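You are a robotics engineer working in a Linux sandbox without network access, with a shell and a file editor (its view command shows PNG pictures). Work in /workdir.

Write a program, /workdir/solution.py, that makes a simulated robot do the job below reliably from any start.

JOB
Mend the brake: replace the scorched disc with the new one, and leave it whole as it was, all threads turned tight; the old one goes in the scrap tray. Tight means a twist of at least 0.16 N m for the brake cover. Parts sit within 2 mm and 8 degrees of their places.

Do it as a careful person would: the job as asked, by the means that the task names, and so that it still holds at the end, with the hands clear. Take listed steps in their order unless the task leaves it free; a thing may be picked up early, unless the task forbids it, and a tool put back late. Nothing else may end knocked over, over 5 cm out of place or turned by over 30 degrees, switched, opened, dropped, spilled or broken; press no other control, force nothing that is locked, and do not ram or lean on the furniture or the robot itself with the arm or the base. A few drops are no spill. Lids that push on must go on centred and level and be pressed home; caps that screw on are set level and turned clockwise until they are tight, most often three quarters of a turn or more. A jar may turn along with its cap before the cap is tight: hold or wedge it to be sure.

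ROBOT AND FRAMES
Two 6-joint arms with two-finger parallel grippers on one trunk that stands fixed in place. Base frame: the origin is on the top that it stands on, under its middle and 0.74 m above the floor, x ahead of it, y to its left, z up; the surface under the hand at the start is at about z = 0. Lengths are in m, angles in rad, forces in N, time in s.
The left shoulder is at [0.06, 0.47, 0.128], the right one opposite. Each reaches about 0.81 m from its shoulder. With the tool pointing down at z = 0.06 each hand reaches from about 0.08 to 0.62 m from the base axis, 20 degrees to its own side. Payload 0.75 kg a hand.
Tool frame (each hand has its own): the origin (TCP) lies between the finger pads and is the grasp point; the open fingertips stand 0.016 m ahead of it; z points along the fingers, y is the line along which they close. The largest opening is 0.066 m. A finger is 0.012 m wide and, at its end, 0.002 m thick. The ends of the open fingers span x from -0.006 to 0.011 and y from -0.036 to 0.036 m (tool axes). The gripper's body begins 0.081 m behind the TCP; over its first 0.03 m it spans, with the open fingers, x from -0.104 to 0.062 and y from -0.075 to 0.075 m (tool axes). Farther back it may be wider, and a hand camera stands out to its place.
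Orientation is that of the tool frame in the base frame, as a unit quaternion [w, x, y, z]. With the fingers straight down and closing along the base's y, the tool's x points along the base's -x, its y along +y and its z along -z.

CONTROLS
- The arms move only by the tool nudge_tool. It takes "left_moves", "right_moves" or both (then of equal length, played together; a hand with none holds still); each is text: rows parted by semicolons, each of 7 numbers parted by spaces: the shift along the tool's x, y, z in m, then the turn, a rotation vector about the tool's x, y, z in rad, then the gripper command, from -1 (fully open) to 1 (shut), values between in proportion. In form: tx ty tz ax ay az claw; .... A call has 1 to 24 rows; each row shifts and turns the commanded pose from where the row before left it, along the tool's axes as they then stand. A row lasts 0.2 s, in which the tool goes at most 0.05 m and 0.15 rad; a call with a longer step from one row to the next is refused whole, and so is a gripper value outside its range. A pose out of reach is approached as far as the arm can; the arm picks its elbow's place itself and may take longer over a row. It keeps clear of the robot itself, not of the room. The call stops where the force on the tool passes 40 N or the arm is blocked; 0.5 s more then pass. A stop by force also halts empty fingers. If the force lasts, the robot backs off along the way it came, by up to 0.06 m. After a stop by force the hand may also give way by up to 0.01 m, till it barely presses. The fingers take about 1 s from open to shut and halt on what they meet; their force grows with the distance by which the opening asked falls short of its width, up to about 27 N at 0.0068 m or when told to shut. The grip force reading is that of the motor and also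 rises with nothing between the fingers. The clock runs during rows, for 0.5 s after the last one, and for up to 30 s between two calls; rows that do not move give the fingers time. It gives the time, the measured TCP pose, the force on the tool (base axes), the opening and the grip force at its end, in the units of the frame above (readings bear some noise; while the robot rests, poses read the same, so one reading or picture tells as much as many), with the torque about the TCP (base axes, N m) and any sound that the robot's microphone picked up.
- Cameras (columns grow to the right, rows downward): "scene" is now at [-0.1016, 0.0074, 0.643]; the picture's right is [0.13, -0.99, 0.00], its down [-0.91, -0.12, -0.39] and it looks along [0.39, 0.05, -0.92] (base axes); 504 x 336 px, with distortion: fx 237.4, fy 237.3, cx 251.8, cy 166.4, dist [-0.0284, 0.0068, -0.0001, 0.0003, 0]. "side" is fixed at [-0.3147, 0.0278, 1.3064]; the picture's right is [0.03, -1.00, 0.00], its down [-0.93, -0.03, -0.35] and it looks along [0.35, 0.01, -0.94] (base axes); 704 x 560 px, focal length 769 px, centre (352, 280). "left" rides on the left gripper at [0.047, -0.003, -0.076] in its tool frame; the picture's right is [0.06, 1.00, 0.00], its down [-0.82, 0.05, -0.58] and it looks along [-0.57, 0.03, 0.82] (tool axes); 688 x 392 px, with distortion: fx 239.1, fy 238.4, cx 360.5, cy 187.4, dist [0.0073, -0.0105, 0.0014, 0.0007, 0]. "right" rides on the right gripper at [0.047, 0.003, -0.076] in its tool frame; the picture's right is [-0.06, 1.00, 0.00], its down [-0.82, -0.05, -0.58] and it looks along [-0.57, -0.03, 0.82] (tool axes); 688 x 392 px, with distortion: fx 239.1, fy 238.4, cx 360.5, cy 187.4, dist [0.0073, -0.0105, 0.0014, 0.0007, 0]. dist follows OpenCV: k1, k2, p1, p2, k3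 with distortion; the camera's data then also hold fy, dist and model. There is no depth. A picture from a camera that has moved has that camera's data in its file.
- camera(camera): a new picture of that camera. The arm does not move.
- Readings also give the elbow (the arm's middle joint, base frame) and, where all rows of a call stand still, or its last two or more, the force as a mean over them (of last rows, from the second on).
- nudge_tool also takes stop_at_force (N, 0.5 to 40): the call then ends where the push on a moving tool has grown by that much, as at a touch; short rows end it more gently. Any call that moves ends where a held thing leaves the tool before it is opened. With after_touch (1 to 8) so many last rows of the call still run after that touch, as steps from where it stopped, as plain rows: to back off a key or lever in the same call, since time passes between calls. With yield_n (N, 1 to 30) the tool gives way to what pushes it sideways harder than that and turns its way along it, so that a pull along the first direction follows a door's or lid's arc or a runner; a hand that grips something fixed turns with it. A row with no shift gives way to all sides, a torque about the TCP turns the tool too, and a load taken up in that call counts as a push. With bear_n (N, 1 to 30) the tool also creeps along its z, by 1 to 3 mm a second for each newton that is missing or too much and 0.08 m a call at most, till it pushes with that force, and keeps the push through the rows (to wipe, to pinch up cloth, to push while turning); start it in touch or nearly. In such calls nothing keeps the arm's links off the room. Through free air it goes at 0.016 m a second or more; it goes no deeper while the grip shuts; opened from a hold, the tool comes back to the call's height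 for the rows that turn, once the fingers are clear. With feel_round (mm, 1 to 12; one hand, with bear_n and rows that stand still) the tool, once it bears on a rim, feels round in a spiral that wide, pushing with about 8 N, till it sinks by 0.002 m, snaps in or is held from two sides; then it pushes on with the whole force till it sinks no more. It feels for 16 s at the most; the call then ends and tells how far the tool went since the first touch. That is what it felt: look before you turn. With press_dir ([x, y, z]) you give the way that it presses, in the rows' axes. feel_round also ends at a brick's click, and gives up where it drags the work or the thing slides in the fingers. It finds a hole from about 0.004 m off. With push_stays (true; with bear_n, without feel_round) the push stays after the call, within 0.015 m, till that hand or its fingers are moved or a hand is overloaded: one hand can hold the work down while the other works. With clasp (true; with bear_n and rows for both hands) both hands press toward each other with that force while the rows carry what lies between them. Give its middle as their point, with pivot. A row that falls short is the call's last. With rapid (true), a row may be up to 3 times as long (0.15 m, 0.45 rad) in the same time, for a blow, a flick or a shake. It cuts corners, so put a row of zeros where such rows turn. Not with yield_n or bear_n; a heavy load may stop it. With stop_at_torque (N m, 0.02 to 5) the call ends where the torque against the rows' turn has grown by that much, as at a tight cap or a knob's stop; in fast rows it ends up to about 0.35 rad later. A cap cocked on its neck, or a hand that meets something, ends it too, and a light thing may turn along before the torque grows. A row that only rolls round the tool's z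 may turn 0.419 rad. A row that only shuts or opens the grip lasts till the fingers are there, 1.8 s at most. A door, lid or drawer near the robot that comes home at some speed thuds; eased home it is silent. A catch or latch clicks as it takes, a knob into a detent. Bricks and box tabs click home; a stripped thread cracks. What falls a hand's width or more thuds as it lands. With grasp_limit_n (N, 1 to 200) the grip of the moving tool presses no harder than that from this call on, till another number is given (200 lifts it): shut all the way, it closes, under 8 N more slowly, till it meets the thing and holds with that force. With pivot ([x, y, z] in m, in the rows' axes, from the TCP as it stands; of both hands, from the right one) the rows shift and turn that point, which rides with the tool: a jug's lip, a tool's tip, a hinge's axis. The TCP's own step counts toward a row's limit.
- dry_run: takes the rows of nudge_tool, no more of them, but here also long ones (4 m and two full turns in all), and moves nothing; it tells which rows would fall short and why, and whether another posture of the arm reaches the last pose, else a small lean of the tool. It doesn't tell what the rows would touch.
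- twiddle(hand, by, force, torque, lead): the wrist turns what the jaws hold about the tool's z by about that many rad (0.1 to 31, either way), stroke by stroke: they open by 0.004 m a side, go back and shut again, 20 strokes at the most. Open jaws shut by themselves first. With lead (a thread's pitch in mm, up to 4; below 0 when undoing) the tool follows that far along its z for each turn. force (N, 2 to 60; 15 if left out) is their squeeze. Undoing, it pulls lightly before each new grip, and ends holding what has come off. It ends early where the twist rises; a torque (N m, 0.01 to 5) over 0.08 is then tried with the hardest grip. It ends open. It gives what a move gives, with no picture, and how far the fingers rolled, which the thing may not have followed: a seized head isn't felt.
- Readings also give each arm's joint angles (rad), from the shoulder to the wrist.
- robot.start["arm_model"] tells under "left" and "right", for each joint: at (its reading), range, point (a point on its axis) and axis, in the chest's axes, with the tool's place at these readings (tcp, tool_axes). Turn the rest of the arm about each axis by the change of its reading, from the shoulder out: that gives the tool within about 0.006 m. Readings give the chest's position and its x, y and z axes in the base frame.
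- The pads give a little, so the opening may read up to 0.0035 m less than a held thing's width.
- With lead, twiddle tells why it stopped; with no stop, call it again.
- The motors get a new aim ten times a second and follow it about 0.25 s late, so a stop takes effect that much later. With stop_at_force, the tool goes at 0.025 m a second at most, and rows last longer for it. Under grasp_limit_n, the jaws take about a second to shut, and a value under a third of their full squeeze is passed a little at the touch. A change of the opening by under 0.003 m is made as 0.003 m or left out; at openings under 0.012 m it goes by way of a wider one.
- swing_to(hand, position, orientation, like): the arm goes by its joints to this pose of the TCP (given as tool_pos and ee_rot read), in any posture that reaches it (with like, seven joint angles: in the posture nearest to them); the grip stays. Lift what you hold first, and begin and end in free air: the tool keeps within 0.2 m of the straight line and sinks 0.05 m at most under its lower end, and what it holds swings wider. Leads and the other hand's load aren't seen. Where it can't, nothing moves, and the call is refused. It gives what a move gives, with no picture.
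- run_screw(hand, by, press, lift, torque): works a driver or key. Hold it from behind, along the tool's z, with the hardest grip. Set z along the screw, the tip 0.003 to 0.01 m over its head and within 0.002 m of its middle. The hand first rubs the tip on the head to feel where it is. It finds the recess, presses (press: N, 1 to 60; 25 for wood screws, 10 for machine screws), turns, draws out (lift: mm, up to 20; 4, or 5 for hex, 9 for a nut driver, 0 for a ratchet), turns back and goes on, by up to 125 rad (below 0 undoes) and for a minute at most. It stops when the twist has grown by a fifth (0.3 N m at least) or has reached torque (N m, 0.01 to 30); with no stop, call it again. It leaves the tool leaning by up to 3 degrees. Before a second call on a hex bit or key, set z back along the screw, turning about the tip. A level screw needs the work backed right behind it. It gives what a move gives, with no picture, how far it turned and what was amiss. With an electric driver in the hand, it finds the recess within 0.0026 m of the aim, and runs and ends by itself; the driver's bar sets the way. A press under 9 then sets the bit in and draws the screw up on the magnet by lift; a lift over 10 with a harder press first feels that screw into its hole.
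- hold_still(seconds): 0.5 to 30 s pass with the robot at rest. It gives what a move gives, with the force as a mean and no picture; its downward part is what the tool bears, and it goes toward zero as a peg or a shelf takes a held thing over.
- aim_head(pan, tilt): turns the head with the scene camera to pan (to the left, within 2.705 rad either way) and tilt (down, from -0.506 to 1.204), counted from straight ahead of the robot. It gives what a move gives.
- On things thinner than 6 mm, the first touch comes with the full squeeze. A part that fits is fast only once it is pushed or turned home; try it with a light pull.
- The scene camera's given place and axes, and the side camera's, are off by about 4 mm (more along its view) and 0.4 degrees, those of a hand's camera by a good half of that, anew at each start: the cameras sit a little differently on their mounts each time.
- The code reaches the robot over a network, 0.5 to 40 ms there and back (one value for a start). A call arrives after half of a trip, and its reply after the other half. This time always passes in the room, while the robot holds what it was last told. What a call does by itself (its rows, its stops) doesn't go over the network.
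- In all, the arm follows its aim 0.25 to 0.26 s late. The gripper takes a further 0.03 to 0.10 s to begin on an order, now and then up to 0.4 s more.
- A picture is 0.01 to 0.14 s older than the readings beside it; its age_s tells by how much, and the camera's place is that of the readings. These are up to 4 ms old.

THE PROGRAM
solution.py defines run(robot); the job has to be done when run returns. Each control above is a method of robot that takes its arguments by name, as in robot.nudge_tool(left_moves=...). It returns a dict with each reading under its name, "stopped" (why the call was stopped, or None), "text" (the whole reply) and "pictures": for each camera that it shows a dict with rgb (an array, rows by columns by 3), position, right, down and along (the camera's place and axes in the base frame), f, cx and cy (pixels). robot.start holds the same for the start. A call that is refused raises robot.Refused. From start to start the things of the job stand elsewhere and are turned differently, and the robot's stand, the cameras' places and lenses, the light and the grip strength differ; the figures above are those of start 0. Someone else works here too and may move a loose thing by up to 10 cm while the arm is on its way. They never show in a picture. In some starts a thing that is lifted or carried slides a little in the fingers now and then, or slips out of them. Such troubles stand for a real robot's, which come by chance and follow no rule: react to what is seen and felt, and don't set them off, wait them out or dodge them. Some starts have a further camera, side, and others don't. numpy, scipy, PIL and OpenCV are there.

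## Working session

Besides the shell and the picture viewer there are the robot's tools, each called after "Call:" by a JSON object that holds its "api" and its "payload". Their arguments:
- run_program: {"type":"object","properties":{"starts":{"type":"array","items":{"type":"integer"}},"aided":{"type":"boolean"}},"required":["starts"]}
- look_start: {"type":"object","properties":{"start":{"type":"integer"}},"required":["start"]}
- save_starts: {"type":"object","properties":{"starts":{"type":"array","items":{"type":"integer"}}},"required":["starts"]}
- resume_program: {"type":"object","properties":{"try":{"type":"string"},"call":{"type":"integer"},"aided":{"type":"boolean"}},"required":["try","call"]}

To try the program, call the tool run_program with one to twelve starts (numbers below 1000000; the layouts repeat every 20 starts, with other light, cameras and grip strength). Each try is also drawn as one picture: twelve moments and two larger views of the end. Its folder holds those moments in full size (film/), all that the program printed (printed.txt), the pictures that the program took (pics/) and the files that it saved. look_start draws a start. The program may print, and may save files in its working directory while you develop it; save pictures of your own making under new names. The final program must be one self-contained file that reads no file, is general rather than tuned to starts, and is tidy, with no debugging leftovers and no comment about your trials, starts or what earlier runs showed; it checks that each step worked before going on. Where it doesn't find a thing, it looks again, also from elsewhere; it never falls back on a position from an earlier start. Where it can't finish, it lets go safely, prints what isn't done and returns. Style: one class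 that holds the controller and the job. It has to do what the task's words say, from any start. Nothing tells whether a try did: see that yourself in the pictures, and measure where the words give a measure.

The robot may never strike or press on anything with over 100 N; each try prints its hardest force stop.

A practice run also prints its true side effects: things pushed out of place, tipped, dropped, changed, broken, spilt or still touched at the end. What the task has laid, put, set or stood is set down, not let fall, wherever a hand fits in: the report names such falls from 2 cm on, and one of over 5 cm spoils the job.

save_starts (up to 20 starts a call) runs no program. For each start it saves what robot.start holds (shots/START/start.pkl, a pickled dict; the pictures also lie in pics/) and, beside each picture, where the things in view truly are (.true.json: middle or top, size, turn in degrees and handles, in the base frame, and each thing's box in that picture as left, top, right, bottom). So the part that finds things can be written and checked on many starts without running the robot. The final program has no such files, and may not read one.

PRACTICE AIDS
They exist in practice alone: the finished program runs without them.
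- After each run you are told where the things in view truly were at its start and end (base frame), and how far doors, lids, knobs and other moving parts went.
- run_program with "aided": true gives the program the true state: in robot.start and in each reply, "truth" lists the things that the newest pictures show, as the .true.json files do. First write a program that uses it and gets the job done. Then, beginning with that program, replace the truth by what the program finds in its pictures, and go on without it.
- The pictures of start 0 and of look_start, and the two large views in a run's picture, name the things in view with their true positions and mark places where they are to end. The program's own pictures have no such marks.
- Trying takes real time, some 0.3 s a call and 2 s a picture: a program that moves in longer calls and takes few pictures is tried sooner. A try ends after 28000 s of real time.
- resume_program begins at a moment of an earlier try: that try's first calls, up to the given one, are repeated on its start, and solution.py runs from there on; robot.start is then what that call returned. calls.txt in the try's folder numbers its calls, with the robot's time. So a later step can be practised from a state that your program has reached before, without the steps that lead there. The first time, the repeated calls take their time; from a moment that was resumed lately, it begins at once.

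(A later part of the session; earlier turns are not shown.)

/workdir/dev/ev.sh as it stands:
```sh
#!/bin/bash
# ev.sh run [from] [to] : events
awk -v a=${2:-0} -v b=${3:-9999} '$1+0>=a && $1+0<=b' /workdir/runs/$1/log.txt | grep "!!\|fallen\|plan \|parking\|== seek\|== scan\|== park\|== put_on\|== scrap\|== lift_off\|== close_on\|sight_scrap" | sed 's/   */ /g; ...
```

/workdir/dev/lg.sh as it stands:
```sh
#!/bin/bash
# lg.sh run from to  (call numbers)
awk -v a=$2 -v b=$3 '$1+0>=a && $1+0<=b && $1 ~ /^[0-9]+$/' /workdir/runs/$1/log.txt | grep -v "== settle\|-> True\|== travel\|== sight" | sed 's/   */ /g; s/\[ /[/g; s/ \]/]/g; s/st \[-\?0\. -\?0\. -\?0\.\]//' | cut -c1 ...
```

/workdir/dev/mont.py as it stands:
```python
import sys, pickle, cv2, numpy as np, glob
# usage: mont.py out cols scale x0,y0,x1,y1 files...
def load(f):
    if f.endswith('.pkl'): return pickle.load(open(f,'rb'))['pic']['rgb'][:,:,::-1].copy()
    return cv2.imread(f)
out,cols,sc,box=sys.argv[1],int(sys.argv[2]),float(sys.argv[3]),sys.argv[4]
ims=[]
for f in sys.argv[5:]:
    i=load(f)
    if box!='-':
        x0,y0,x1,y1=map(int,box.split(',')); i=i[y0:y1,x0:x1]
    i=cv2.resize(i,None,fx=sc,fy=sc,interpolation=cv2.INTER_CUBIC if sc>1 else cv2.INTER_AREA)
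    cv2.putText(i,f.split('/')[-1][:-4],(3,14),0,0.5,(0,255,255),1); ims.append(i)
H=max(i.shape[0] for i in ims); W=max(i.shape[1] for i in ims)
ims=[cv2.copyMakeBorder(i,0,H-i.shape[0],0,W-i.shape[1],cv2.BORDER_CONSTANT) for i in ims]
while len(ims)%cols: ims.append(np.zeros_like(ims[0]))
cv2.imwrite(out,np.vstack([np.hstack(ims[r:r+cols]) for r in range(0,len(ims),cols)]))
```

```bash
cd /workdir; grep -l "scorched disc left\|scorched disc slipped" runs/*/printed.txt; grep -h "left the fingers" runs/0{1,2}[0-9]_*/printed.txt runs/030*/printed.txt | sort | uniq -c; echo; dev/ev.sh 031_start83 0 999 150 | head -120
```

```text
runs/027_start62/printed.txt
      1     raise RuntimeError(f"the {item.name} left the fingers")
      1 RuntimeError: the new disc left the fingers
      5 Setback: the cover left the fingers
      4 Setback: the magnet left the fingers
      2 Setback: the new disc left the fingers
      1 Setback: the scorched disc left the fingers

 6 == lift_off left cover
 12 == close_on left cover
 29 == close_on left cover
 47 == close_on left cover
 65 == close_on left cover
 76 == park left
 76 parking [120. 240. 65.4] [0. 0.] room 35
 88 == lift_off left magnet
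 94 == close_on left magnet
 106 == park left
 106 parking [0. 160. 28.2] [0. 0.] room 35
 107 !! the magnet left the fingers
 110 == seek magnet
 110 == seek_on_brake left magnet
 114 == scan magnet
 117 fallen magnet of 12: 1.00 n27 lean 180 low -0.8 mid [176.5 69. 12.8] T(165 68 77 y-99.0 t40)
 120 fallen magnet of 109: 0.97 n30 lean 125 low 0.4 mid [176.7 72.4 26.1] T(165 68 77 y-99.0 t40)
 123 == scan magnet
 126 fallen magnet of 110: 0.92 n281 lean 39 low 44.7 mid [159.2 68.6 75.6] T(165 68 77 y-99.0 t40)
 129 fallen magnet of 13: 0.96 n27 lean 180 low -0.6 mid [170.9 69. 12.9] T(165 68 77 y-99.0 t40)
 132 == scan magnet
 135 fallen magnet of 109: 0.93 n276 lean 39 low 45.0 mid [159.1 68.4 76.] T(165 68 77 y-99.0 t40)
 138 fallen magnet of 13: 0.97 n28 lean 180 low -0.5 mid [171.3 69.4 13.1] T(165 68 77 y-99.0 t40)
 141 == scan magnet
 144 fallen magnet of 109: 0.93 n276 lean 39 low 44.9 mid [158.9 68.4 75.8] T(165 68 77 y-99.0 t40)
 147 fallen magnet of 13: 1.00 n27 lean 180 low -0.6 mid [171.2 68.8 13.] T(165 68 77 y-99.0 t40)
 147 == scan magnet
 151 fallen magnet none T(165 68 77 y-99.0 t40)
 154 == scan magnet
 157 fallen magnet of 110: 0.91 n30 lean 127 low -0.1 mid [174. 69.9 25.5] T(165 68 77 y-99.0 t40)
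 160 fallen magnet of 108: 0.97 n29 lean 124 low 0.5 mid [177.6 65.2 26.3] T(165 68 77 y-99.0 t40)
 160 == scan magnet
 164 fallen magnet none T(165 68 77 y-99.0 t40)
 164 == scan magnet
 168 fallen magnet none T(165 68 77 y-99.0 t40)
 168 == scan magnet
 171 fallen magnet of 121: 0.78 n32 lean 132 low 0.5 mid [157.9 32.2 25.1] T(165 68 77 y-99.0 t40)
 174 fallen magnet of 13: 0.86 n24 lean 180 low -0.4 mid [171.3 81.4 13.1] T(165 68 77 y-99.0 t40)
 174 == scan magnet
 177 fallen magnet of 100: 0.47 n43 lean 151 low 68.7 mid [161.2 97.1 90.8] T(165 68 77 y-99.0 t40)
 180 fallen magnet of 12: 1.00 n32 lean 180 low -0.7 mid [170.4 60.7 12.9] T(165 68 77 y-99.0 t40)
 180 == scan magnet
 183 fallen magnet of 109: 0.94 n138 lean 39 low 45.5 mid [158.6 67.8 76.2] T(165 68 77 y-99.0 t40)
 186 fallen magnet of 89: 1.00 n31 lean 127 low 1.5 mid [178.8 77.5 27.1] T(165 68 77 y-99.0 t40)
 186 == scan magnet
 189 fallen magnet of 121: 0.76 n55 lean 45 low 50.6 mid [159.8 60.5 81.4] T(165 68 77 y-99.0 t40)
 192 fallen magnet of 12: 1.00 n32 lean 180 low -0.9 mid [170.5 71.7 12.6] T(165 68 77 y-99.0 t40)
 192 == scan magnet
 195 fallen magnet of 108: 0.89 n305 lean 39 low 44.9 mid [159.3 69.6 75.9] T(165 68 77 y-99.0 t40)
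 198 fallen magnet of 13: 1.00 n32 lean 180 low -0.5 mid [170.2 68.3 13.1] T(165 68 77 y-99.0 t40)
 198 == scan magnet
 201 fallen magnet of 108: 0.90 n240 lean 39 low 44.7 mid [159.1 68.8 75.7] T(165 68 77 y-99.0 t40)
 204 fallen magnet of 13: 1.00 n28 lean 180 low -0.5 mid [171. 68.7 13.1] T(165 68 77 y-99.0 t40)
 204 == scan magnet
 207 fallen magnet none T(165 68 77 y-99.0 t40)
 207 == scan magnet
 210 fallen magnet none T(165 68 77 y-99.0 t40)
 210 == scan magnet
 213 fallen magnet of 110: 0.96 n46 lean 140 low -2.4 mid [179.6 27.3 22.1] T(165 68 77 y-99.0 t40)
 216 fallen magnet of 121: 0.86 n30 lean 146 low -3.3 mid [175.2 77.9 20.3] T(165 68 77 y-99.0 t40)
 216 == scan magnet
 219 fallen magnet of 101: 0.62 n99 lean 132 low 54.7 mid [158.3 62.8 79.8] T(165 68 77 y-99.0 t40)
 222 fallen magnet of 12: 1.00 n29 lean 180 low -0.6 mid [170.8 71.2 13.] T(165 68 77 y-99.0 t40)
 222 == scan magnet
 225 fallen magnet of 109: 1.00 n40 lean 140 low -0.9 mid [180.6 108.2 23.5] T(165 68 77 y-99.0 t40)
 228 fallen magnet of 121: 0.71 n55 lean 121 low -4.0 mid [160.1 51.3 21.7] T(165 68 77 y-99.0 t40)
 231 plan left magnet askew [153.6 41.9 24.6] [-124.6 40.] cost 38.50 w44 room -29 False
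 231 plan right magnet askew [153.6 41.9 24.6] [235.4 40.] cost 38.60 w44 room -29 False
 231 plan left magnet askew [153.6 41.9 24.6] [-124.6 40.] cost 38.50 w44 room -29 False
 237 fallen magnet of 13: 1.00 n25 lean 180 low 1.0 mid [174.2 112. 14.6] T(165 68 77 y-99.0 t40)
 237 !! the magnet isn't where it was
 240 == seek magnet
 240 == seek_on_brake left magnet
 247 == scan magnet
 250 fallen magnet of 12: 0.92 n33 lean 180 low -0.3 mid [169.1 70.6 13.2] T(165 68 77 y-99.0 t40)
 253 fallen magnet of 109: 1.00 n29 lean 124 low 0.8 mid [178.6 72.1 26.6] T(165 68 77 y-99.0 t40)
 256 == scan magnet
 259 fallen magnet of 109: 0.92 n280 lean 39 low 45.2 mid [158.9 68.2 76.1] T(165 68 77 y-99.0 t40)
 262 fallen magnet of 13: 1.00 n29 lean 180 low -0.7 mid [170.5 69.1 12.9] T(165 68 77 y-99.0 t40)
 265 == scan magnet
 268 fallen magnet of 109: 0.93 n273 lean 39 low 44.9 mid [159.1 68.2 75.8] T(165 68 77 y-99.0 t40)
 271 fallen magnet of 13: 0.97 n29 lean 180 low -0.9 mid [170.4 68.4 12.6] T(165 68 77 y-99.0 t40)
 271 == scan magnet
 275 fallen magnet none T(165 68 77 y-99.0 t40)
 278 == scan magnet
 281 fallen magnet none T(165 68 77 y-99.0 t40)
 281 == scan magnet
 284 fallen magnet of 109: 0.85 n40 lean 130 low -2.5 mid [155.7 70. 22.8] T(165 68 77 y-99.0 t40)
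 287 fallen magnet of 13: 1.00 n32 lean 180 low -0.5 mid [171.7 68.2 13.1] T(165 68 77 y-99.0 t40)
 287 == scan magnet
 291 fallen magnet none T(165 68 77 y-99.0 t40)
 291 == scan magnet
 295 fallen magnet none T(165 68 77 y-99.0 t40)
 298 == scan magnet
 301 fallen magnet of 122: 0.84 n60 lean 23 low 9.4 mid [157.5 65.5 34.4] T(165 68 77 y-99.0 t40)
 304 fallen magnet of 12: 1.00 n33 lean 180 low -0.5 mid [171.9 69.8 13.] T(165 68 77 y-99.0 t40)
 304 == scan magnet
 308 fallen magnet none T(165 68 77 y-99.0 t40)
 308 == scan magnet
 312 fallen magnet none T(165 68 77 y-99.0 t40)
 312 == scan magnet
 315 fallen magnet of 100: 0.37 n76 lean 25 low 63.9 mid [183.3 80.7 89.7] T(165 68 77 y-99.0 t40)
 315 == scan magnet
 318 fallen magnet of 23: 0.22 n37 lean 82 low -8.6 mid [121.8 -79.7 25.3] T(165 68 77 y-99.0 t40)
 318 == scan magnet
 321 fallen magnet of 121: 0.92 n191 lean 39 low 46.1 mid [158.5 67.7 76.5] T(165 68 77 y-99.0 t40)
 324 fallen magnet of 89: 1.00 n30 lean 126 low 1.7 mid [179.2 78.1 27.3] T(165 68 77 y-99.0 t40)
 324 == scan magnet
 327 fallen magnet of 110: 0.86 n237 lean 40 low 45.6 mid [159.1 68.4 76.7] T(165 68 77 y-99.0 t40)
 330 fallen magnet of 89: 1.00 n32 lean 126 low 1.5 mid [178.9 78.6 27.2] T(165 68 77 y-99.0 t40)
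 330 == scan magnet
 333 fallen magnet of 100: 0.83 n180 lean 39 low 46.5 mid [158.5 70. 76.9] T(165 68 77 y-99.0 t40)
 336 fallen magnet of 89: 0.88 n53 lean 11 low 8.3 mid [167.4 74.2 27.5] T(165 68 77 y-99.0 t40)
 339 plan left magnet askew [170.1 77.8 39.3] [-127.2 -50.] cost 40.94 w44 room -31 False
 339 plan right magnet askew [163.6 69.1 38.7] [52.8 -50.] cost 41.49 w44 room -31 False
 339 plan left magnet askew [170.1 77.8 39.3] [-127.2 -50.] cost 40.94 w44 room -31 False
 345 fallen magnet of 33: 0.40 n46 lean 105 low 5.3 mid [-63.1 143.2 34.4] T(165 68 77 y-99.0 t40)
 345 !! the magnet isn't where it was
 348 == seek magnet
 348 == seek_on_brake left magnetgrep: runs/01[0-9]_*/printed.txt: No such file or directory
```

```bash
cd /workdir; dev/ev.sh 031_start65 150 330 150 | tail -42; echo; dev/ev.sh 031_start70 100 260 150 | head -40
```

```text
 234 plan right scorched disc askew [156.5 -136. 21.3] [-12.2 40.] cost 23.99 w24 room -15 False
 234 plan right scorched disc askew [156.5 -136. 21.3] [-12.2 40.] cost 23.99 w24 room -15 False
 240 fallen scorched disc of 229: 0.78 n24 lean 143 low 6.1 mid [55.5 -355.1 21.4] T(163 -129 16 y93.0 t121)
 240 !! the scorched disc isn't where it was
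 243 == seek scorched disc
 243 == scan scorched disc
 247 == sight_scrap
 247 fallen scorched disc of 228: 0.81 n87 lean 118 low -2.7 mid [167.7 -133.7 13.1] T(163 -129 16 y93.0 t121)
 250 fallen scorched disc of 228: 0.79 n93 lean 119 low -4.7 mid [164.9 -134.1 10.8] T(163 -129 16 y93.0 t121)
 253 plan left scorched disc askew [153.4 -130.8 22.7] [-16.2 -30.] cost 36.31 w44 room -27 False
 253 plan right scorched disc askew [171.2 -136. 17.9] [163.8 -40.] cost 21.53 w24 room -11 False
 253 plan right scorched disc askew [171.2 -136. 17.9] [163.8 -40.] cost 21.53 w24 room -11 False
 260 fallen scorched disc of 161: 0.83 n104 lean 120 low -1.5 mid [144.6 -133.5 14.3] T(163 -129 16 y93.0 t121)
 260 plan right scorched disc askew [150.9 -135. 21.3] [166.9 -40.] cost 25.99 w24 room -15 False
 262 fallen scorched disc of 229: 0.84 n105 lean 120 low -0.2 mid [146.8 -133.8 16.1] T(163 -129 16 y93.0 t121)
 262 plan right scorched disc askew [153.2 -135.3 23.1] [167.1 -40.] cost 25.86 w24 room -15 False
 262 !! there is no room to take the scorched disc
 265 plan left scorched disc askew [136.6 -131.5 28.8] [-12.9 -20.] cost 35.70 w44 room -24 False
 265 plan right scorched disc askew [157.6 -136.3 19.3] [-12.9 40.] cost 26.30 w24 room -14 False
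 265 plan right scorched disc askew [157.6 -136.3 19.3] [-12.9 40.] cost 26.30 w24 room -14 False
 271 fallen scorched disc of 229: 0.79 n22 lean 146 low 7.2 mid [56.9 -353.1 22.4] T(163 -129 16 y93.0 t121)
 271 !! the scorched disc isn't where it was
 274 == seek scorched disc
 274 == scan scorched disc
 278 == sight_scrap
 278 fallen scorched disc of 160: 0.80 n86 lean 117 low -2.7 mid [167.2 -133.8 14.5] T(163 -129 16 y93.0 t121)
 281 fallen scorched disc of 228: 0.80 n93 lean 119 low -4.6 mid [165.1 -133.9 11.] T(163 -129 16 y93.0 t121)
 284 plan left scorched disc askew [155. -130.9 23.5] [-16.6 -20.] cost 36.43 w44 room -26 False
 284 plan right scorched disc askew [171.4 -135.8 18.1] [163.4 -40.] cost 23.28 w24 room -11 False
 284 plan right scorched disc askew [171.4 -135.8 18.1] [163.4 -40.] cost 23.28 w24 room -11 False
 291 fallen scorched disc of 161: 0.82 n103 lean 121 low -1.5 mid [144.8 -133.5 14.5] T(163 -129 16 y93.0 t121)
 291 plan right scorched disc askew [152.7 -135.3 20.6] [167. -50.] cost 27.97 w24 room -14 False
 293 fallen scorched disc of 93: 0.71 n85 lean 121 low 2.1 mid [145.5 -133.8 18.1] T(163 -129 16 y93.0 t121)
 293 plan right scorched disc askew [153.4 -135.5 24.3] [167.5 -50.] cost 28.18 w24 room -14 False
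 293 !! there is no room to take the scorched disc
 296 plan left scorched disc askew [135.3 -131.5 30.9] [-12.5 -20.] cost 33.77 w44 room -22 False
 296 plan right scorched disc askew [138.3 -132.2 31.4] [167.5 0.] cost 28.61 w44 room -21 False
 296 plan right scorched disc askew [138.3 -132.2 31.4] [167.5 0.] cost 28.61 w44 room -21 False
 300 fallen scorched disc of 229: 0.75 n47 lean 70 low -4.4 mid [187.1 -92.3 20.6] T(163 -129 16 y93.0 t121)
 300 plan right scorched disc askew [187.6 -103.3 26.2] [92.5 -20.] cost 14.20 w44 room -3 False
 303 fallen scorched disc of 229: 0.30 n28 lean 31 low 68.5 mid [173.5 -118.8 89.] T(163 -129 16 y93.0 t121)
 303 !! the scorched disc isn't where it was

 102 == park right
 102 parking [180. -280. 44.1] [0. -46.4] room 34
 116 == seek cover
 116 == scan cover
 119 fallen cover of 20: 0.95 n157 lean 89 low -1.3 mid [202.5 -227.5 35.8] T(202 -231 36 y-84.0 t90)
 122 fallen cover of 20: 0.95 n141 lean 89 low -1.1 mid [202.2 -227.3 36.2] T(202 -231 36 y-84.0 t90)
 125 plan left cover askew [168.6 -194.9 42.7] [-175.3 40.] cost 231.38 w4 room -58 False
 125 plan right cover askew [227.2 -225.2 45.9] [184.7 -10.] cost 10.21 w42 room 29 False
 125 plan right cover askew [227.2 -225.2 45.9] [184.7 -10.] cost 10.21 w42 room 29 False
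 129 fallen cover of 21: 0.95 n163 lean 89 low -0.6 mid [204.9 -224.3 37.] T(202 -231 36 y-84.0 t90)
 129 plan right cover askew [231.7 -222.4 47.1] [184. -20.] cost 7.48 w42 room 10 False
 132 fallen cover of 17: 1.00 n136 lean 89 low 0.4 mid [205.1 -223.8 37.7] T(202 -231 36 y-84.0 t90)
 132 plan right cover askew [230.2 -222. 47.5] [184. -10.] cost 10.10 w42 room 27 False
 132 == close_on right cover
 137 == park right
 137 parking [300. -380. 46.1] [0. -11.1] room 35
 151 == seek cover
 151 == scan cover
 154 fallen cover of 20: 0.88 n68 lean 92 low -2.7 mid [332. -382.8 34.5] T(325 -394 37 y94.0 t90)
 157 fallen cover of 20: 0.89 n136 lean 91 low -1.9 mid [331.8 -382.8 35.2] T(325 -394 37 y94.0 t90)
 160 plan left cover askew [299.8 -384.5 41.9] [3. -50.] cost 1635.72 w42 room -247 False
 160 plan right cover askew [299.6 -384.5 42.1] [183. 20.] cost 3.71 w42 room 43 False
 160 plan right cover askew [299.6 -384.5 42.1] [183. 20.] cost 3.71 w42 room 43 False
 166 fallen cover of 5: 0.90 n91 lean 91 low -2.2 mid [328.5 -388.9 34.8] T(325 -394 37 y94.0 t90)
 166 plan right cover askew [296.3 -390.4 41.9] [182.7 20.] cost 4.13 w42 room 38 False
 168 fallen cover of 5: 0.89 n82 lean 91 low -1.1 mid [328.6 -391. 36.] T(325 -394 37 y94.0 t90)
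 168 plan right cover askew [296.4 -392.2 43.1] [182.2 20.] cost 4.25 w42 room 38 False
 168 == close_on right cover
 174 == park right
 174 parking [180. -280. 76.8] [0. -50.] room 35
 191 == seek cover
 191 == scan cover
 194 fallen cover of 4: 1.00 n104 lean 0 low -0.1 mid [145.6 -255.9 31.4] T(145 -261 32 y-123.0 t0)
 197 fallen cover of 4: 1.00 n84 lean 0 low -0.1 mid [145.1 -257.9 31.3] T(145 -261 32 y-123.0 t0)
 197 == lift_off right magnet
 203 == close_on right magnet
 212 == park right
 212 parking [240. -360. 25.6] [0. 0.] room 35
 214 !! DROP magnet [48.3 -241. 111.] tilt[-0.2 -1.5] yaw -0.5
 214 !! practice drop of the magnet
```

```bash
cd /workdir; dev/ev.sh 031_start70 214 300 150 | head -24; ls runs/031_start70/o | grep jpg | tr '\n' ' ' | cut -c1-900; python3 dev/mont.py v/m.png 3 0.7 - runs/031_start65/o/0{250,260,262}.jpg $(ls runs/031_start70/o/*.jpg | awk -F/ '{n=substr($NF,1,4)+0} n>214' | head -6)
```

```text
 214 !! DROP magnet [48.3 -241. 111.] tilt[-0.2 -1.5] yaw -0.5
 214 !! practice drop of the magnet
 217 == seek magnet
 217 == scan magnet
 220 fallen magnet none T(158 -262 33 y-90.0 t49)
 223 == scan magnet
 226 fallen magnet of 26: 0.82 n22 lean 129 low -2.7 mid [159. -258.6 22.8] T(158 -262 33 y-90.0 t49)
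 229 fallen magnet of 26: 0.70 n35 lean 95 low 0.2 mid [156.3 -256.6 31.6] T(158 -262 33 y-90.0 t49)
 232 == scan magnet
 235 fallen magnet none T(158 -262 33 y-90.0 t49)
 235 == scan magnet
 238 fallen magnet of 26: 0.77 n23 lean 126 low -2.0 mid [158.8 -258.8 23.7] T(158 -262 33 y-90.0 t49)
 241 fallen magnet of 26: 0.71 n35 lean 96 low -0.2 mid [156.7 -259.1 31.3] T(158 -262 33 y-90.0 t49)
 244 == scan magnet
 247 fallen magnet none T(158 -262 33 y-90.0 t49)
 247 == scan magnet
 251 fallen magnet of 29: 0.82 n23 lean 129 low -2.5 mid [158.8 -259.1 23.] T(158 -262 33 y-90.0 t49)
 254 fallen magnet of 26: 0.69 n33 lean 95 low -0.5 mid [156.4 -256.5 31.1] T(158 -262 33 y-90.0 t49)
 257 == scan magnet
 260 fallen magnet of 26: 0.77 n23 lean 127 low -1.6 mid [158.7 -254.2 24.1] T(158 -262 33 y-90.0 t49)
 263 fallen magnet of 26: 0.68 n34 lean 95 low -0.1 mid [156.5 -256.5 31.4] T(158 -262 33 y-90.0 t49)
 263 == scan magnet
 267 fallen magnet of 33: 0.93 n30 lean 115 low 1.2 mid [154. -251.1 27.1] T(158 -262 33 y-90.0 t49)
 271 fallen magnet of 52: 0.45 n59 lean 126 low 3.8 mid [85.8 -259. 29.3] T(158 -262 33 y-90.0 t49)
0002.jpg 0004.jpg 0006.jpg 0009.jpg 0012.jpg 0028.jpg 0030.jpg 0046.jpg 0048.jpg 0064.jpg 0066.jpg 0076.jpg 0081.jpg 0082.jpg 0085.jpg 0088.jpg 0092.jpg 0096.jpg 0098.jpg 0102.jpg 0105.jpg 0119.jpg 0122.jpg 0125.jpg 0129.jpg 0132.jpg 0137.jpg 0140.jpg 0154.jpg 0157.jpg 0160.jpg 0166.jpg 0168.jpg 0174.jpg 0179.jpg 0194.jpg 0197.jpg 0201.jpg 0203.jpg 0212.jpg 0220.jpg 0223.jpg 0226.jpg 0229.jpg 0232.jpg 0235.jpg 0238.jpg 0241.jpg 0244.jpg 0247.jpg 0251.jpg 0254.jpg 0257.jpg 0260.jpg 0263.jpg 0267.jpg 0271.jpg 0274.jpg 0277.jpg 0280.jpg 0283.jpg 0286.jpg 0289.jpg 0292.jpg 0295.jpg 0298.jpg 0301.jpg 0304.jpg 0308.jpg 0311.jpg 0314.jpg 0318.jpg 0321.jpg 0324.jpg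 0330.jpg 0333.jpg 0336.jpg 0339.jpg 0342.jpg 0345.jpg 0348.jpg 0351.jpg 0354.jpg 0357.jpg 0360.jpg 0364.jpg 0367.jpg 0370.jpg 0373.jpg 0376.jpg 0380.jpg 0384.jpg 0387.jpg 0390.jpg 0393.jpg 0396.jpg 0399.jpg 0402.jpg 0405.jpg 0408.jpg 
```

View /workdir/v/m.png

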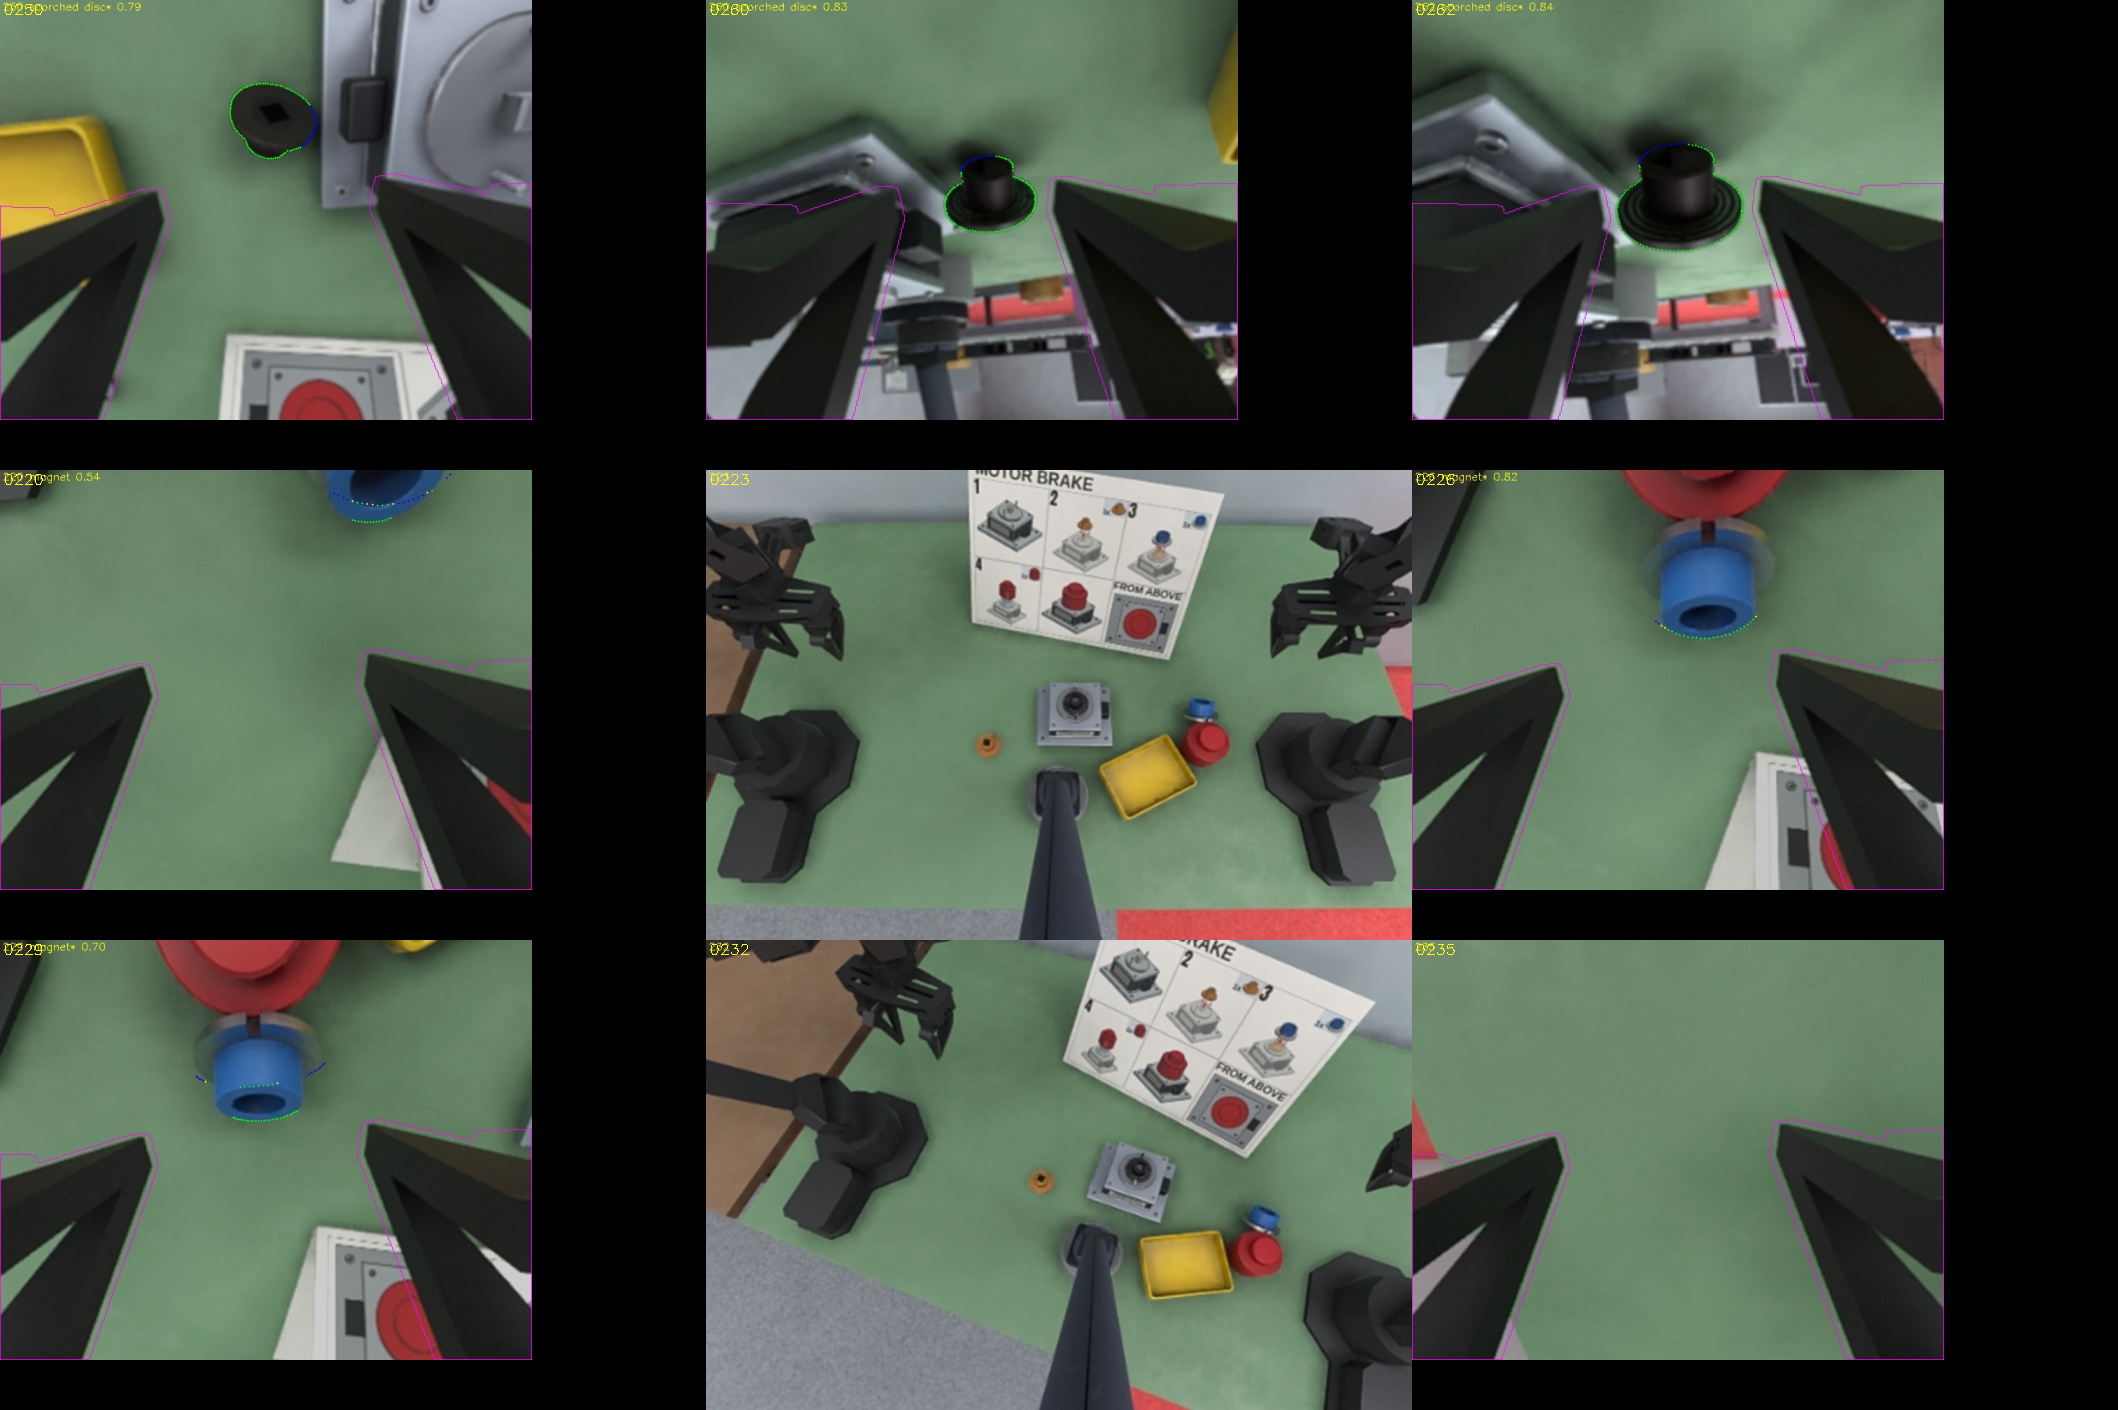

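```bash
cd /workdir; dev/ev.sh 031_start85 0 999 140 | grep -v "close_on\|plan left" | sed -n '3,200p' | awk 'NR>22' | head -60
```

```text
 147 fallen magnet of 24: 0.77 n243 lean 116 low 1.7 mid [172.2 130.8 27.] T(157 125 26 y70.0 t116)
 152 == park left
 152 parking [260. 120. 33.4] [90. 40.] room 35
 172 == seek magnet
 172 == scan magnet
 175 fallen magnet of 33: 0.75 n237 lean 2 low -1.8 mid [252.8 121.3 12.8] T(255 115 14 y139.0 t0)
 178 fallen magnet of 33: 0.72 n228 lean 2 low -1.9 mid [253. 121.6 12.8] T(255 115 14 y139.0 t0)
 179 == lift_off right scorched disc
 191 == scrap right
 192 !! DROP scorched disc [0.8 -29.5 97.7] tilt[0. 0.2] yaw -0.3
 192 !! practice drop of the scorched disc
 195 == seek scorched disc
 195 == scan scorched disc
 198 == sight_scrap
 198 fallen scorched disc of 20: 1.00 n110 lean 0 low 61.0 mid [161.5 -30.1 71.4] T(155 -30 72 y-90.0 t0)
 201 fallen scorched disc of 20: 1.00 n115 lean 0 low 61.9 mid [161.4 -29.8 72.2] T(155 -30 72 y-90.0 t0)
 204 plan right scorched disc askew [166.8 -29.8 83.2] [180. -50.] cost 7.91 w24 room 10 False
 204 plan right scorched disc askew [166.8 -29.8 83.2] [180. -50.] cost 7.91 w24 room 10 False
 210 fallen scorched disc of 161: 0.77 n91 lean 2 low 61.5 mid [153.7 -29.5 72.6] T(155 -30 72 y-90.0 t0)
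 210 plan right scorched disc askew [158.1 -29.5 84.2] [180.7 -40.] cost 7.59 w24 room 10 False
 212 fallen scorched disc of 161: 0.80 n97 lean 2 low 60.0 mid [155. -31.1 71.1] T(155 -30 72 y-90.0 t0)
 212 plan right scorched disc askew [160.6 -31.1 82.] [180.7 -50.] cost 8.19 w24 room 9 False
 217 == scrap right
 231 == sight_scrap
 231 plan right new disc table [162.2 193.2 22.5] [80.4 -30.] cost 3.42 w24 room 28 False
 247 == put_on left
 282 plan right magnet table [250.8 120.4 26.8] [35. -20.] cost 3.17 w44 room 33 False
 294 == put_on left
 295 !! the magnet left the fingers
 298 == seek magnet
 298 == scan magnet
 301 fallen magnet of 5: 0.89 n244 lean 0 low -0.8 mid [240.9 108. 13.] T(237 110 14 y133.0 t0)
 304 fallen magnet of 33: 0.84 n245 lean 1 low -0.7 mid [240.4 107. 13.2] T(237 110 14 y133.0 t0)
 304 plan right magnet table [240.1 105.9 27.] [72.4 -10.] cost 3.16 w44 room 34 False
 314 == put_on left
 315 !! DROP magnet [43.7 87.4 98.3] tilt[0.3 -0.9] yaw 25.7
 315 !! practice drop of the magnet
 318 == seek magnet
 318 == seek_on_brake left magnet
 322 == scan magnet
 325 fallen magnet of 5: 0.92 n239 lean 0 low -0.7 mid [226.1 69.5 13.] T(221 70 14 y123.0 t0)
 328 fallen magnet of 33: 0.79 n234 lean 0 low -0.2 mid [225.6 68.3 13.6] T(221 70 14 y123.0 t0)
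 328 plan right magnet table [225.6 68.2 27.] [47.9 0.] cost 0.52 w44 room 24 True
 339 == put_on left
 433 !! the magnet doesn't go down into its place
 436 == put_on left
 500 !! the magnet doesn't go down into its place
 503 == put_on left
 533 !! the magnet left the fingers
 536 == seek magnet
 536 == seek_on_brake left magnet
 541 == scan magnet
 544 fallen magnet of 9: 0.91 n263 lean 1 low -1.6 mid [158.2 136.6 12.4] T(151 135 14 y169.0 t0)
 547 fallen magnet of 33: 0.77 n244 lean 0 low -0.5 mid [156.5 134.1 13.2] T(151 135 14 y169.0 t0)
 547 plan right magnet table [154.7 132.9 26.8] [33.8 -20.] cost 3.17 w44 room 35 False
 558 == put_on left
 590 plan right cover table [61.3 -198.4 67.5] [-1.1 0.] cost 0.00 w42 room 71 True
 592 plan right cover table [61.3 -198.4 67.5] [-1.1 0.] cost 0.00 w42 room 71 True
 595 plan right cover table [62.4 -197.6 67.5] [-1.1 0.] cost 0.00 w42 room 70 True
 597 plan right cover table [62.3 -197.8 67.5] [-1.1 0.] cost 0.00 w42 room 70 True
```

```bash
cd /workdir; dev/lg.sh 031_start85 328 392 190 | grep -v "fit brake\|== line\|== lower\|-> " | head -70
```

```text
 328 fallen magnet of 33: 0.79 n234 lean 0 low -0.2 mid [225.6 68.3 13.6] T(221 70 14 y123.0 t0)
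 328 err [2.7 -7.9 0.9] [-1.4 -1.5 -1.1] tool [63.4 98.6 131.5] tilt[-0.2 -0.] yaw 0.1
 328 == step t=439
 328 == bring magnet brake t=439
 328 plan left magnet table [225.6 68.2 27.] [62.9 0.] cost 0.33 w44 room 31 True
 328 plan right magnet table [225.6 68.2 27.] [47.9 0.] cost 0.52 w44 room 24 True
 328 == pick_up left magnet t=439
 328 plan left magnet table [225.6 68.2 27.] [62.9 0.] cost 0.33 w44 room 31 True
 329 > l 1 [63.4 99. 131.6] tilt[-0.2 -0.] yaw 0.1 F [1.6 -5.7 -0.1] Mz 0.07 w 65.5  
 330 > l 10 [64.4 98.9 86.4] tilt[-0.1 0.1] yaw 62.7 F [-0.3 -0.8 2.] Mz -0.09 w 65.5  
 331 fit magnet s24 0.92 n240 [64.2 98.3 -0.] tilt[0. 0.2] yaw 33.5 T(221 70 14 y123.0 t0)
 331 fit magnet s0 0.92 n241 [64.2 98.3 -0.1] tilt[0. 0.2] yaw 33.5 T(221 70 14 y123.0 t0)
 331 fit magnet s0 0.92 n240 [64.2 98.3 -0.1] tilt[0.1 0.2] yaw 33.5 T(221 70 14 y123.0 t0)
 331 err [2.6 -8.2 0.9] [-1.2 -1.6 -1.1] tool [64.3 98.6 86.4] tilt[-0.2 -0.1] yaw 62.7
 331 plan left magnet table [225.4 67.8 27.] [63.5 0.] cost 0.28 w44 room 31 True
 332 > l 7 [64.7 99.7 55.5] tilt[0.2 -0.3] yaw 63.4 F [0.1 -1.2 2.] Mz -0.05 w 65.5  
 333 fit magnet s24 0.95 n244 [64.6 98.4 0.2] tilt[-0. -0.2] yaw 33.5 T(221 70 14 y123.0 t0)
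 333 fit magnet s0 0.95 n244 [64.6 98.4 0.2] tilt[-0. -0.2] yaw 33.5 T(221 70 14 y123.0 t0)
 333 fit magnet s0 0.95 n244 [64.6 98.5 0.2] tilt[-0.1 -0.3] yaw 33.5 T(221 70 14 y123.0 t0)
 333 err [2.6 -8. 0.7] [-1.4 -1.6 -1.1] tool [64.8 99.9 55.3] tilt[0.3 -0.] yaw 63.4
 333 plan left magnet table [225.7 68. 27.] [63.4 0.] cost 0.27 w44 room 31 True
 333 == close_on left magnet t=448
 334 > l 6 [66.3 98.3 26.2] tilt[0.1 0.] yaw 63.9 F [0.1 0.5 2.5] Mz -0.05 w 65.5  
 335 > l 3 [65.6 99.4 25.9] tilt[-0. -0.2] yaw 63.7 F [2.9 -6.1 -1.4] Mz -0.01 w 65.5  
 336 > l 3 [65. 97.7 27.7] tilt[-0.3 0.] yaw 63.8 F [1. 0.9 -2.5] Mz -0.04 w 65.5  
 337 > l 1 [64.2 96.3 29.2] tilt[-0.3 0.5] yaw 63.8 F [1.1 -1.6 -0.8] Mz 0.03 w 42.9  
 338 > l 4 [63.2 98.9 48.7] tilt[0. -0.3] yaw 63.7 F [1.7 -0.6 -5.6] Mz 0.06 w 42.9  T(220 74 34 y121.0 t1) 
 339 load magnet 0.97/0.97 [64.2 102.3 19.7] tilt[0.4 -1.2] yaw 32.2 T(220 74 34 y121.0 t1)
 339 == step t=456
 339 == bring magnet brake t=456
 339 == put_on left t=456
 340 > l 6 [3.3 100.8 152.2] tilt[-0.2 -0.2] yaw 48.0 F [-0.2 -0.4 -5.4] Mz 0.08 w 41.2 st [0.4 -1.3 5.5] T(164 77 136 y102.0 t1) 
 341 > l 5 [-1.3 -0.3 126.9] tilt[-0.2 -0.] yaw 31.4 F [-2.3 8.1 -4.9] Mz 0.07 w 41.2 st [0.3 -1.3 6.4] T(159 -26 111 y86.0 t1) 
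 342 load magnet 0.48/0.74 [5. 3.7 97.] tilt[-1.4 -0.2] yaw -30.0 T(159 -26 111 y86.0 t1)
 342 err [2.8 -6.7 0.4] [-1.8 -1.5 -1.2] tool [-1.4 0. 126.8] tilt[-0.3 -0.] yaw 31.3 load [5. 4. 96.9] tilt[-1.5 -0.2] yaw -30.1 grip [-7.4 0.2 29.9] [1.1 0.5]
 343 > l 6 [-3.6 -7.8 120.6] tilt[1.1 0.7] yaw 60.5 F [-3. 8.8 -4.3] Mz -0.02 w 41.2  T(154 -32 105 y115.0 t2) 
 344 > l 3 [-3.1 -8.6 121.] tilt[1. 1.1] yaw 61.3 F [1.4 -6.2 -2.1] Mz -0.07 w 41.2  T(154 -32 105 y116.0 t2) 
 345 > l 2 [-3.4 -6.3 117.7] tilt[1.2 0.5] yaw 61.4 F [1.4 -8.8 -2.7] Mz -0.08 w 41.2  T(154 -30 102 y116.0 t1) 
 346 > l 2 [-2.2 -6.6 119.1] tilt[0.7 0.8] yaw 61.4 F [2.3 -9.8 -2.6] Mz -0.02 w 41.2  T(155 -30 103 y116.0 t2) 
 347 load magnet 0.81/0.95 [0.8 -0.6 89.2] tilt[-0.1 0.9] yaw -25.0 T(155 -30 103 y116.0 t2)
 347 err [2.6 -6.6 0.4] [-1.7 -1.5 -1.] tool [-2.4 -6.5 119.1] tilt[0.6 0.7] yaw 61.6 load [0.6 -0.5 89.2] tilt[-0.1 0.8] yaw -24.9 grip [-7.2 0.1 29.8] [0.2 0.8]
 348 > l 5 [-0.4 -6.2 122.4] tilt[0.8 0.4] yaw 86.4 F [-2.5 8.3 -3.5] Mz -0.05 w 41.2  T(154 -29 107 y141.0 t1) 
 349 > l 2 [-0.2 -7.4 119.6] tilt[0.9 0.4] yaw 86.4 F [-1.8 8.2 -4.6] Mz -0.05 w 41.2  T(155 -30 104 y141.0 t1) 
 350 load magnet 0.93/0.93 [-0.3 -0.4 89.7] tilt[0. 0.3] yaw -0.1 T(155 -30 104 y141.0 t1)
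 350 err [2.7 -6.6 0.3] [-1.5 -1.7 -1.] tool [-0.1 -7.3 119.5] tilt[0.7 0.3] yaw 86.4 load [-0.1 -0.2 89.6] tilt[-0.1 0.1] yaw -0.1 grip [-7.3 0.1 29.9] [0.2 0.8]
 351 > l 3 [1.9 -6.9 115.3] tilt[0.5 -0.1] yaw 86.9 F [-0.4 1.7 -0.7] Mz 0.00 w 41.2  T(157 -30 100 y141.0 t0) 
 352 > l 3 [1.3 -7.3 115.] tilt[0.9 -0.] yaw 86.9 F [2.3 -6.2 -1.4] Mz 0.08 w 41.2  T(156 -30 99 y141.0 t1) 
 353 > l 2 [1. -6.8 113.5] tilt[0.9 -0.1] yaw 86.4 F [2.3 -9.1 -2.1] Mz 0.06 w 41.2  T(156 -30 98 y141.0 t1) 
 354 > l 3 [0.2 -6.4 114.2] tilt[1. -0.1] yaw 86.4 F [0.5 0.3 -4.5] Mz 0.06 w 41.2  T(155 -29 99 y141.0 t0) 
 355 > l 2 [0.6 -9.3 119.2] tilt[0.8 0.9] yaw 86.4 F [1.7 -7.7 -2.6] Mz 0.03 w 41.2  T(155 -33 104 y141.0 t2) 
 356 > l 4 [-0.9 -6.4 118.3] tilt[0.9 0.3] yaw 86.2 F [0.9 -1.9 -0.1] Mz 0.06 w 41.2  T(154 -30 103 y141.0 t1) 
 357 > l 2 [-0.7 -5.9 117.1] tilt[0.9 -0.1] yaw 86.0 F [-1.9 5.3 -2.4] Mz -0.07 w 41.2  T(154 -29 101 y141.0 t1) 
 358 > l 2 [-0.6 -7.3 115.7] tilt[0.9 0.1] yaw 86.3 F [-2.1 8. -3.2] Mz -0.05 w 41.2  T(154 -30 100 y141.0 t1) 
 359 > l 3 [-0.3 -9. 115.4] tilt[0.7 0.7] yaw 86.2 F [1.2 -9.2 -2.3] Mz 0.02 w 41.2  T(155 -32 100 y141.0 t1) 
 360 > l 3 [-0.3 -6.7 115.5] tilt[0.9 -0.1] yaw 86.2 F [-0.5 3.5 -2.3] Mz -0.07 w 41.2  T(154 -30 100 y141.0 t1) 
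 361 load magnet 0.94/0.94 [-0.3 0.5 85.6] tilt[-0.1 -0.] yaw -0.2 T(154 -30 100 y141.0 t1)
 361 err [2.3 -6.7 0.2] [-1.5 -1.6 -1.] tool [-0.7 -6.9 115.4] tilt[1. -0.1] yaw 86.2 load [-0.8 0.4 85.6] tilt[0. -0.] yaw -0.3 grip [-7.3 0.1 29.9] [0. 0.9]
 362 > l 2 [-0.6 -6.8 115.3] tilt[1. -0.1] yaw 86.3 F [-1. 2.3 -2.5] Mz -0.03 w 41.2  T(154 -30 100 y141.0 t1) 
 363 > l 2 [-0.7 -6.3 114.6] tilt[1. -0.5] yaw 86.3 F [-1.9 8.6 -3.6] Mz -0.03 w 41.2  T(154 -29 99 y141.0 t0) 
 364 > l 3 [-0.1 -6.4 115.5] tilt[0.9 -0.4] yaw 86.3 F [-0.3 0.1 -4.2] Mz -0.02 w 41.2  T(155 -29 100 y141.0 t0) 
 365 > l 2 [0.2 -7.8 115.1] tilt[1. 0.1] yaw 86.3 F [2. -8.5 -1.2] Mz 0.00 w 41.2  T(155 -31 100 y141.0 t1) 
 366 > l 2 [0.1 -7.5 115.3] tilt[1. 0.] yaw 86.3 F [-0.4 -1.9 -4.3] Mz -0.04 w 41.2  T(155 -30 100 y141.0 t1) 
 367 load magnet 0.94/0.94 [-0. -0.3 85.5] tilt[0.1 0.1] yaw -0.1 T(155 -30 100 y141.0 t1)
 367 err [2.6 -6.8 0.2] [-1.5 -1.6 -1.1] tool [0.4 -7.5 115.3] tilt[1. 0.] yaw 86.3 load [0.3 -0.3 85.5] tilt[0. 0.1] yaw -0.1 grip [-7.2 0.1 29.8] [-0. 1.]
 368 > l 2 [0.3 -7.3 113.6] tilt[1.1 0.1] yaw 86.3 F [0. -0.9 -0.5] Mz 0.04 w 41.2  T(155 -30 98 y141.0 t1) 
 369 > l 2 [0.6 -7.6 110.5] tilt[0.9 0.1] yaw 86.3 F [0.5 -4.1 4.4] Mz 0.02 w 41.2 st [-0.5 -0. -1.4] T(156 -30 95 y141.0 t0) 
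 370 > l 2 [0.5 -8. 110.5] tilt[0.8 0.2] yaw 86.3 F [-1.1 3.4 2.2] Mz -0.01 w 41.2  T(156 -31 95 y141.0 t1) 
 371 > l 2 [0.7 -8.8 110.3] tilt[0.8 0.4] yaw 86.3 F [0.9 -3.6 6.4] Mz 0.01 w 41.2 st [-0.2 0.8 -3.] T(156 -31 95 y141.0 t3) 
 372 load magnet 0.82/0.91 [0.9 -0.1 80.7] tilt[-0.4 -3.3] yaw -0.1 T(156 -31 95 y141.0 t3)
 372 err [2.4 -6.7 0.1] [-1.5 -1.5 -1.] tool [0.5 -8.8 110.2] tilt[0.9 0.4] yaw 86.3 load [0.6 -0. 80.7] tilt[-0.3 -3.4] yaw -0.1 grip [-9. 0. 29.5] [3.8 0.9]
```

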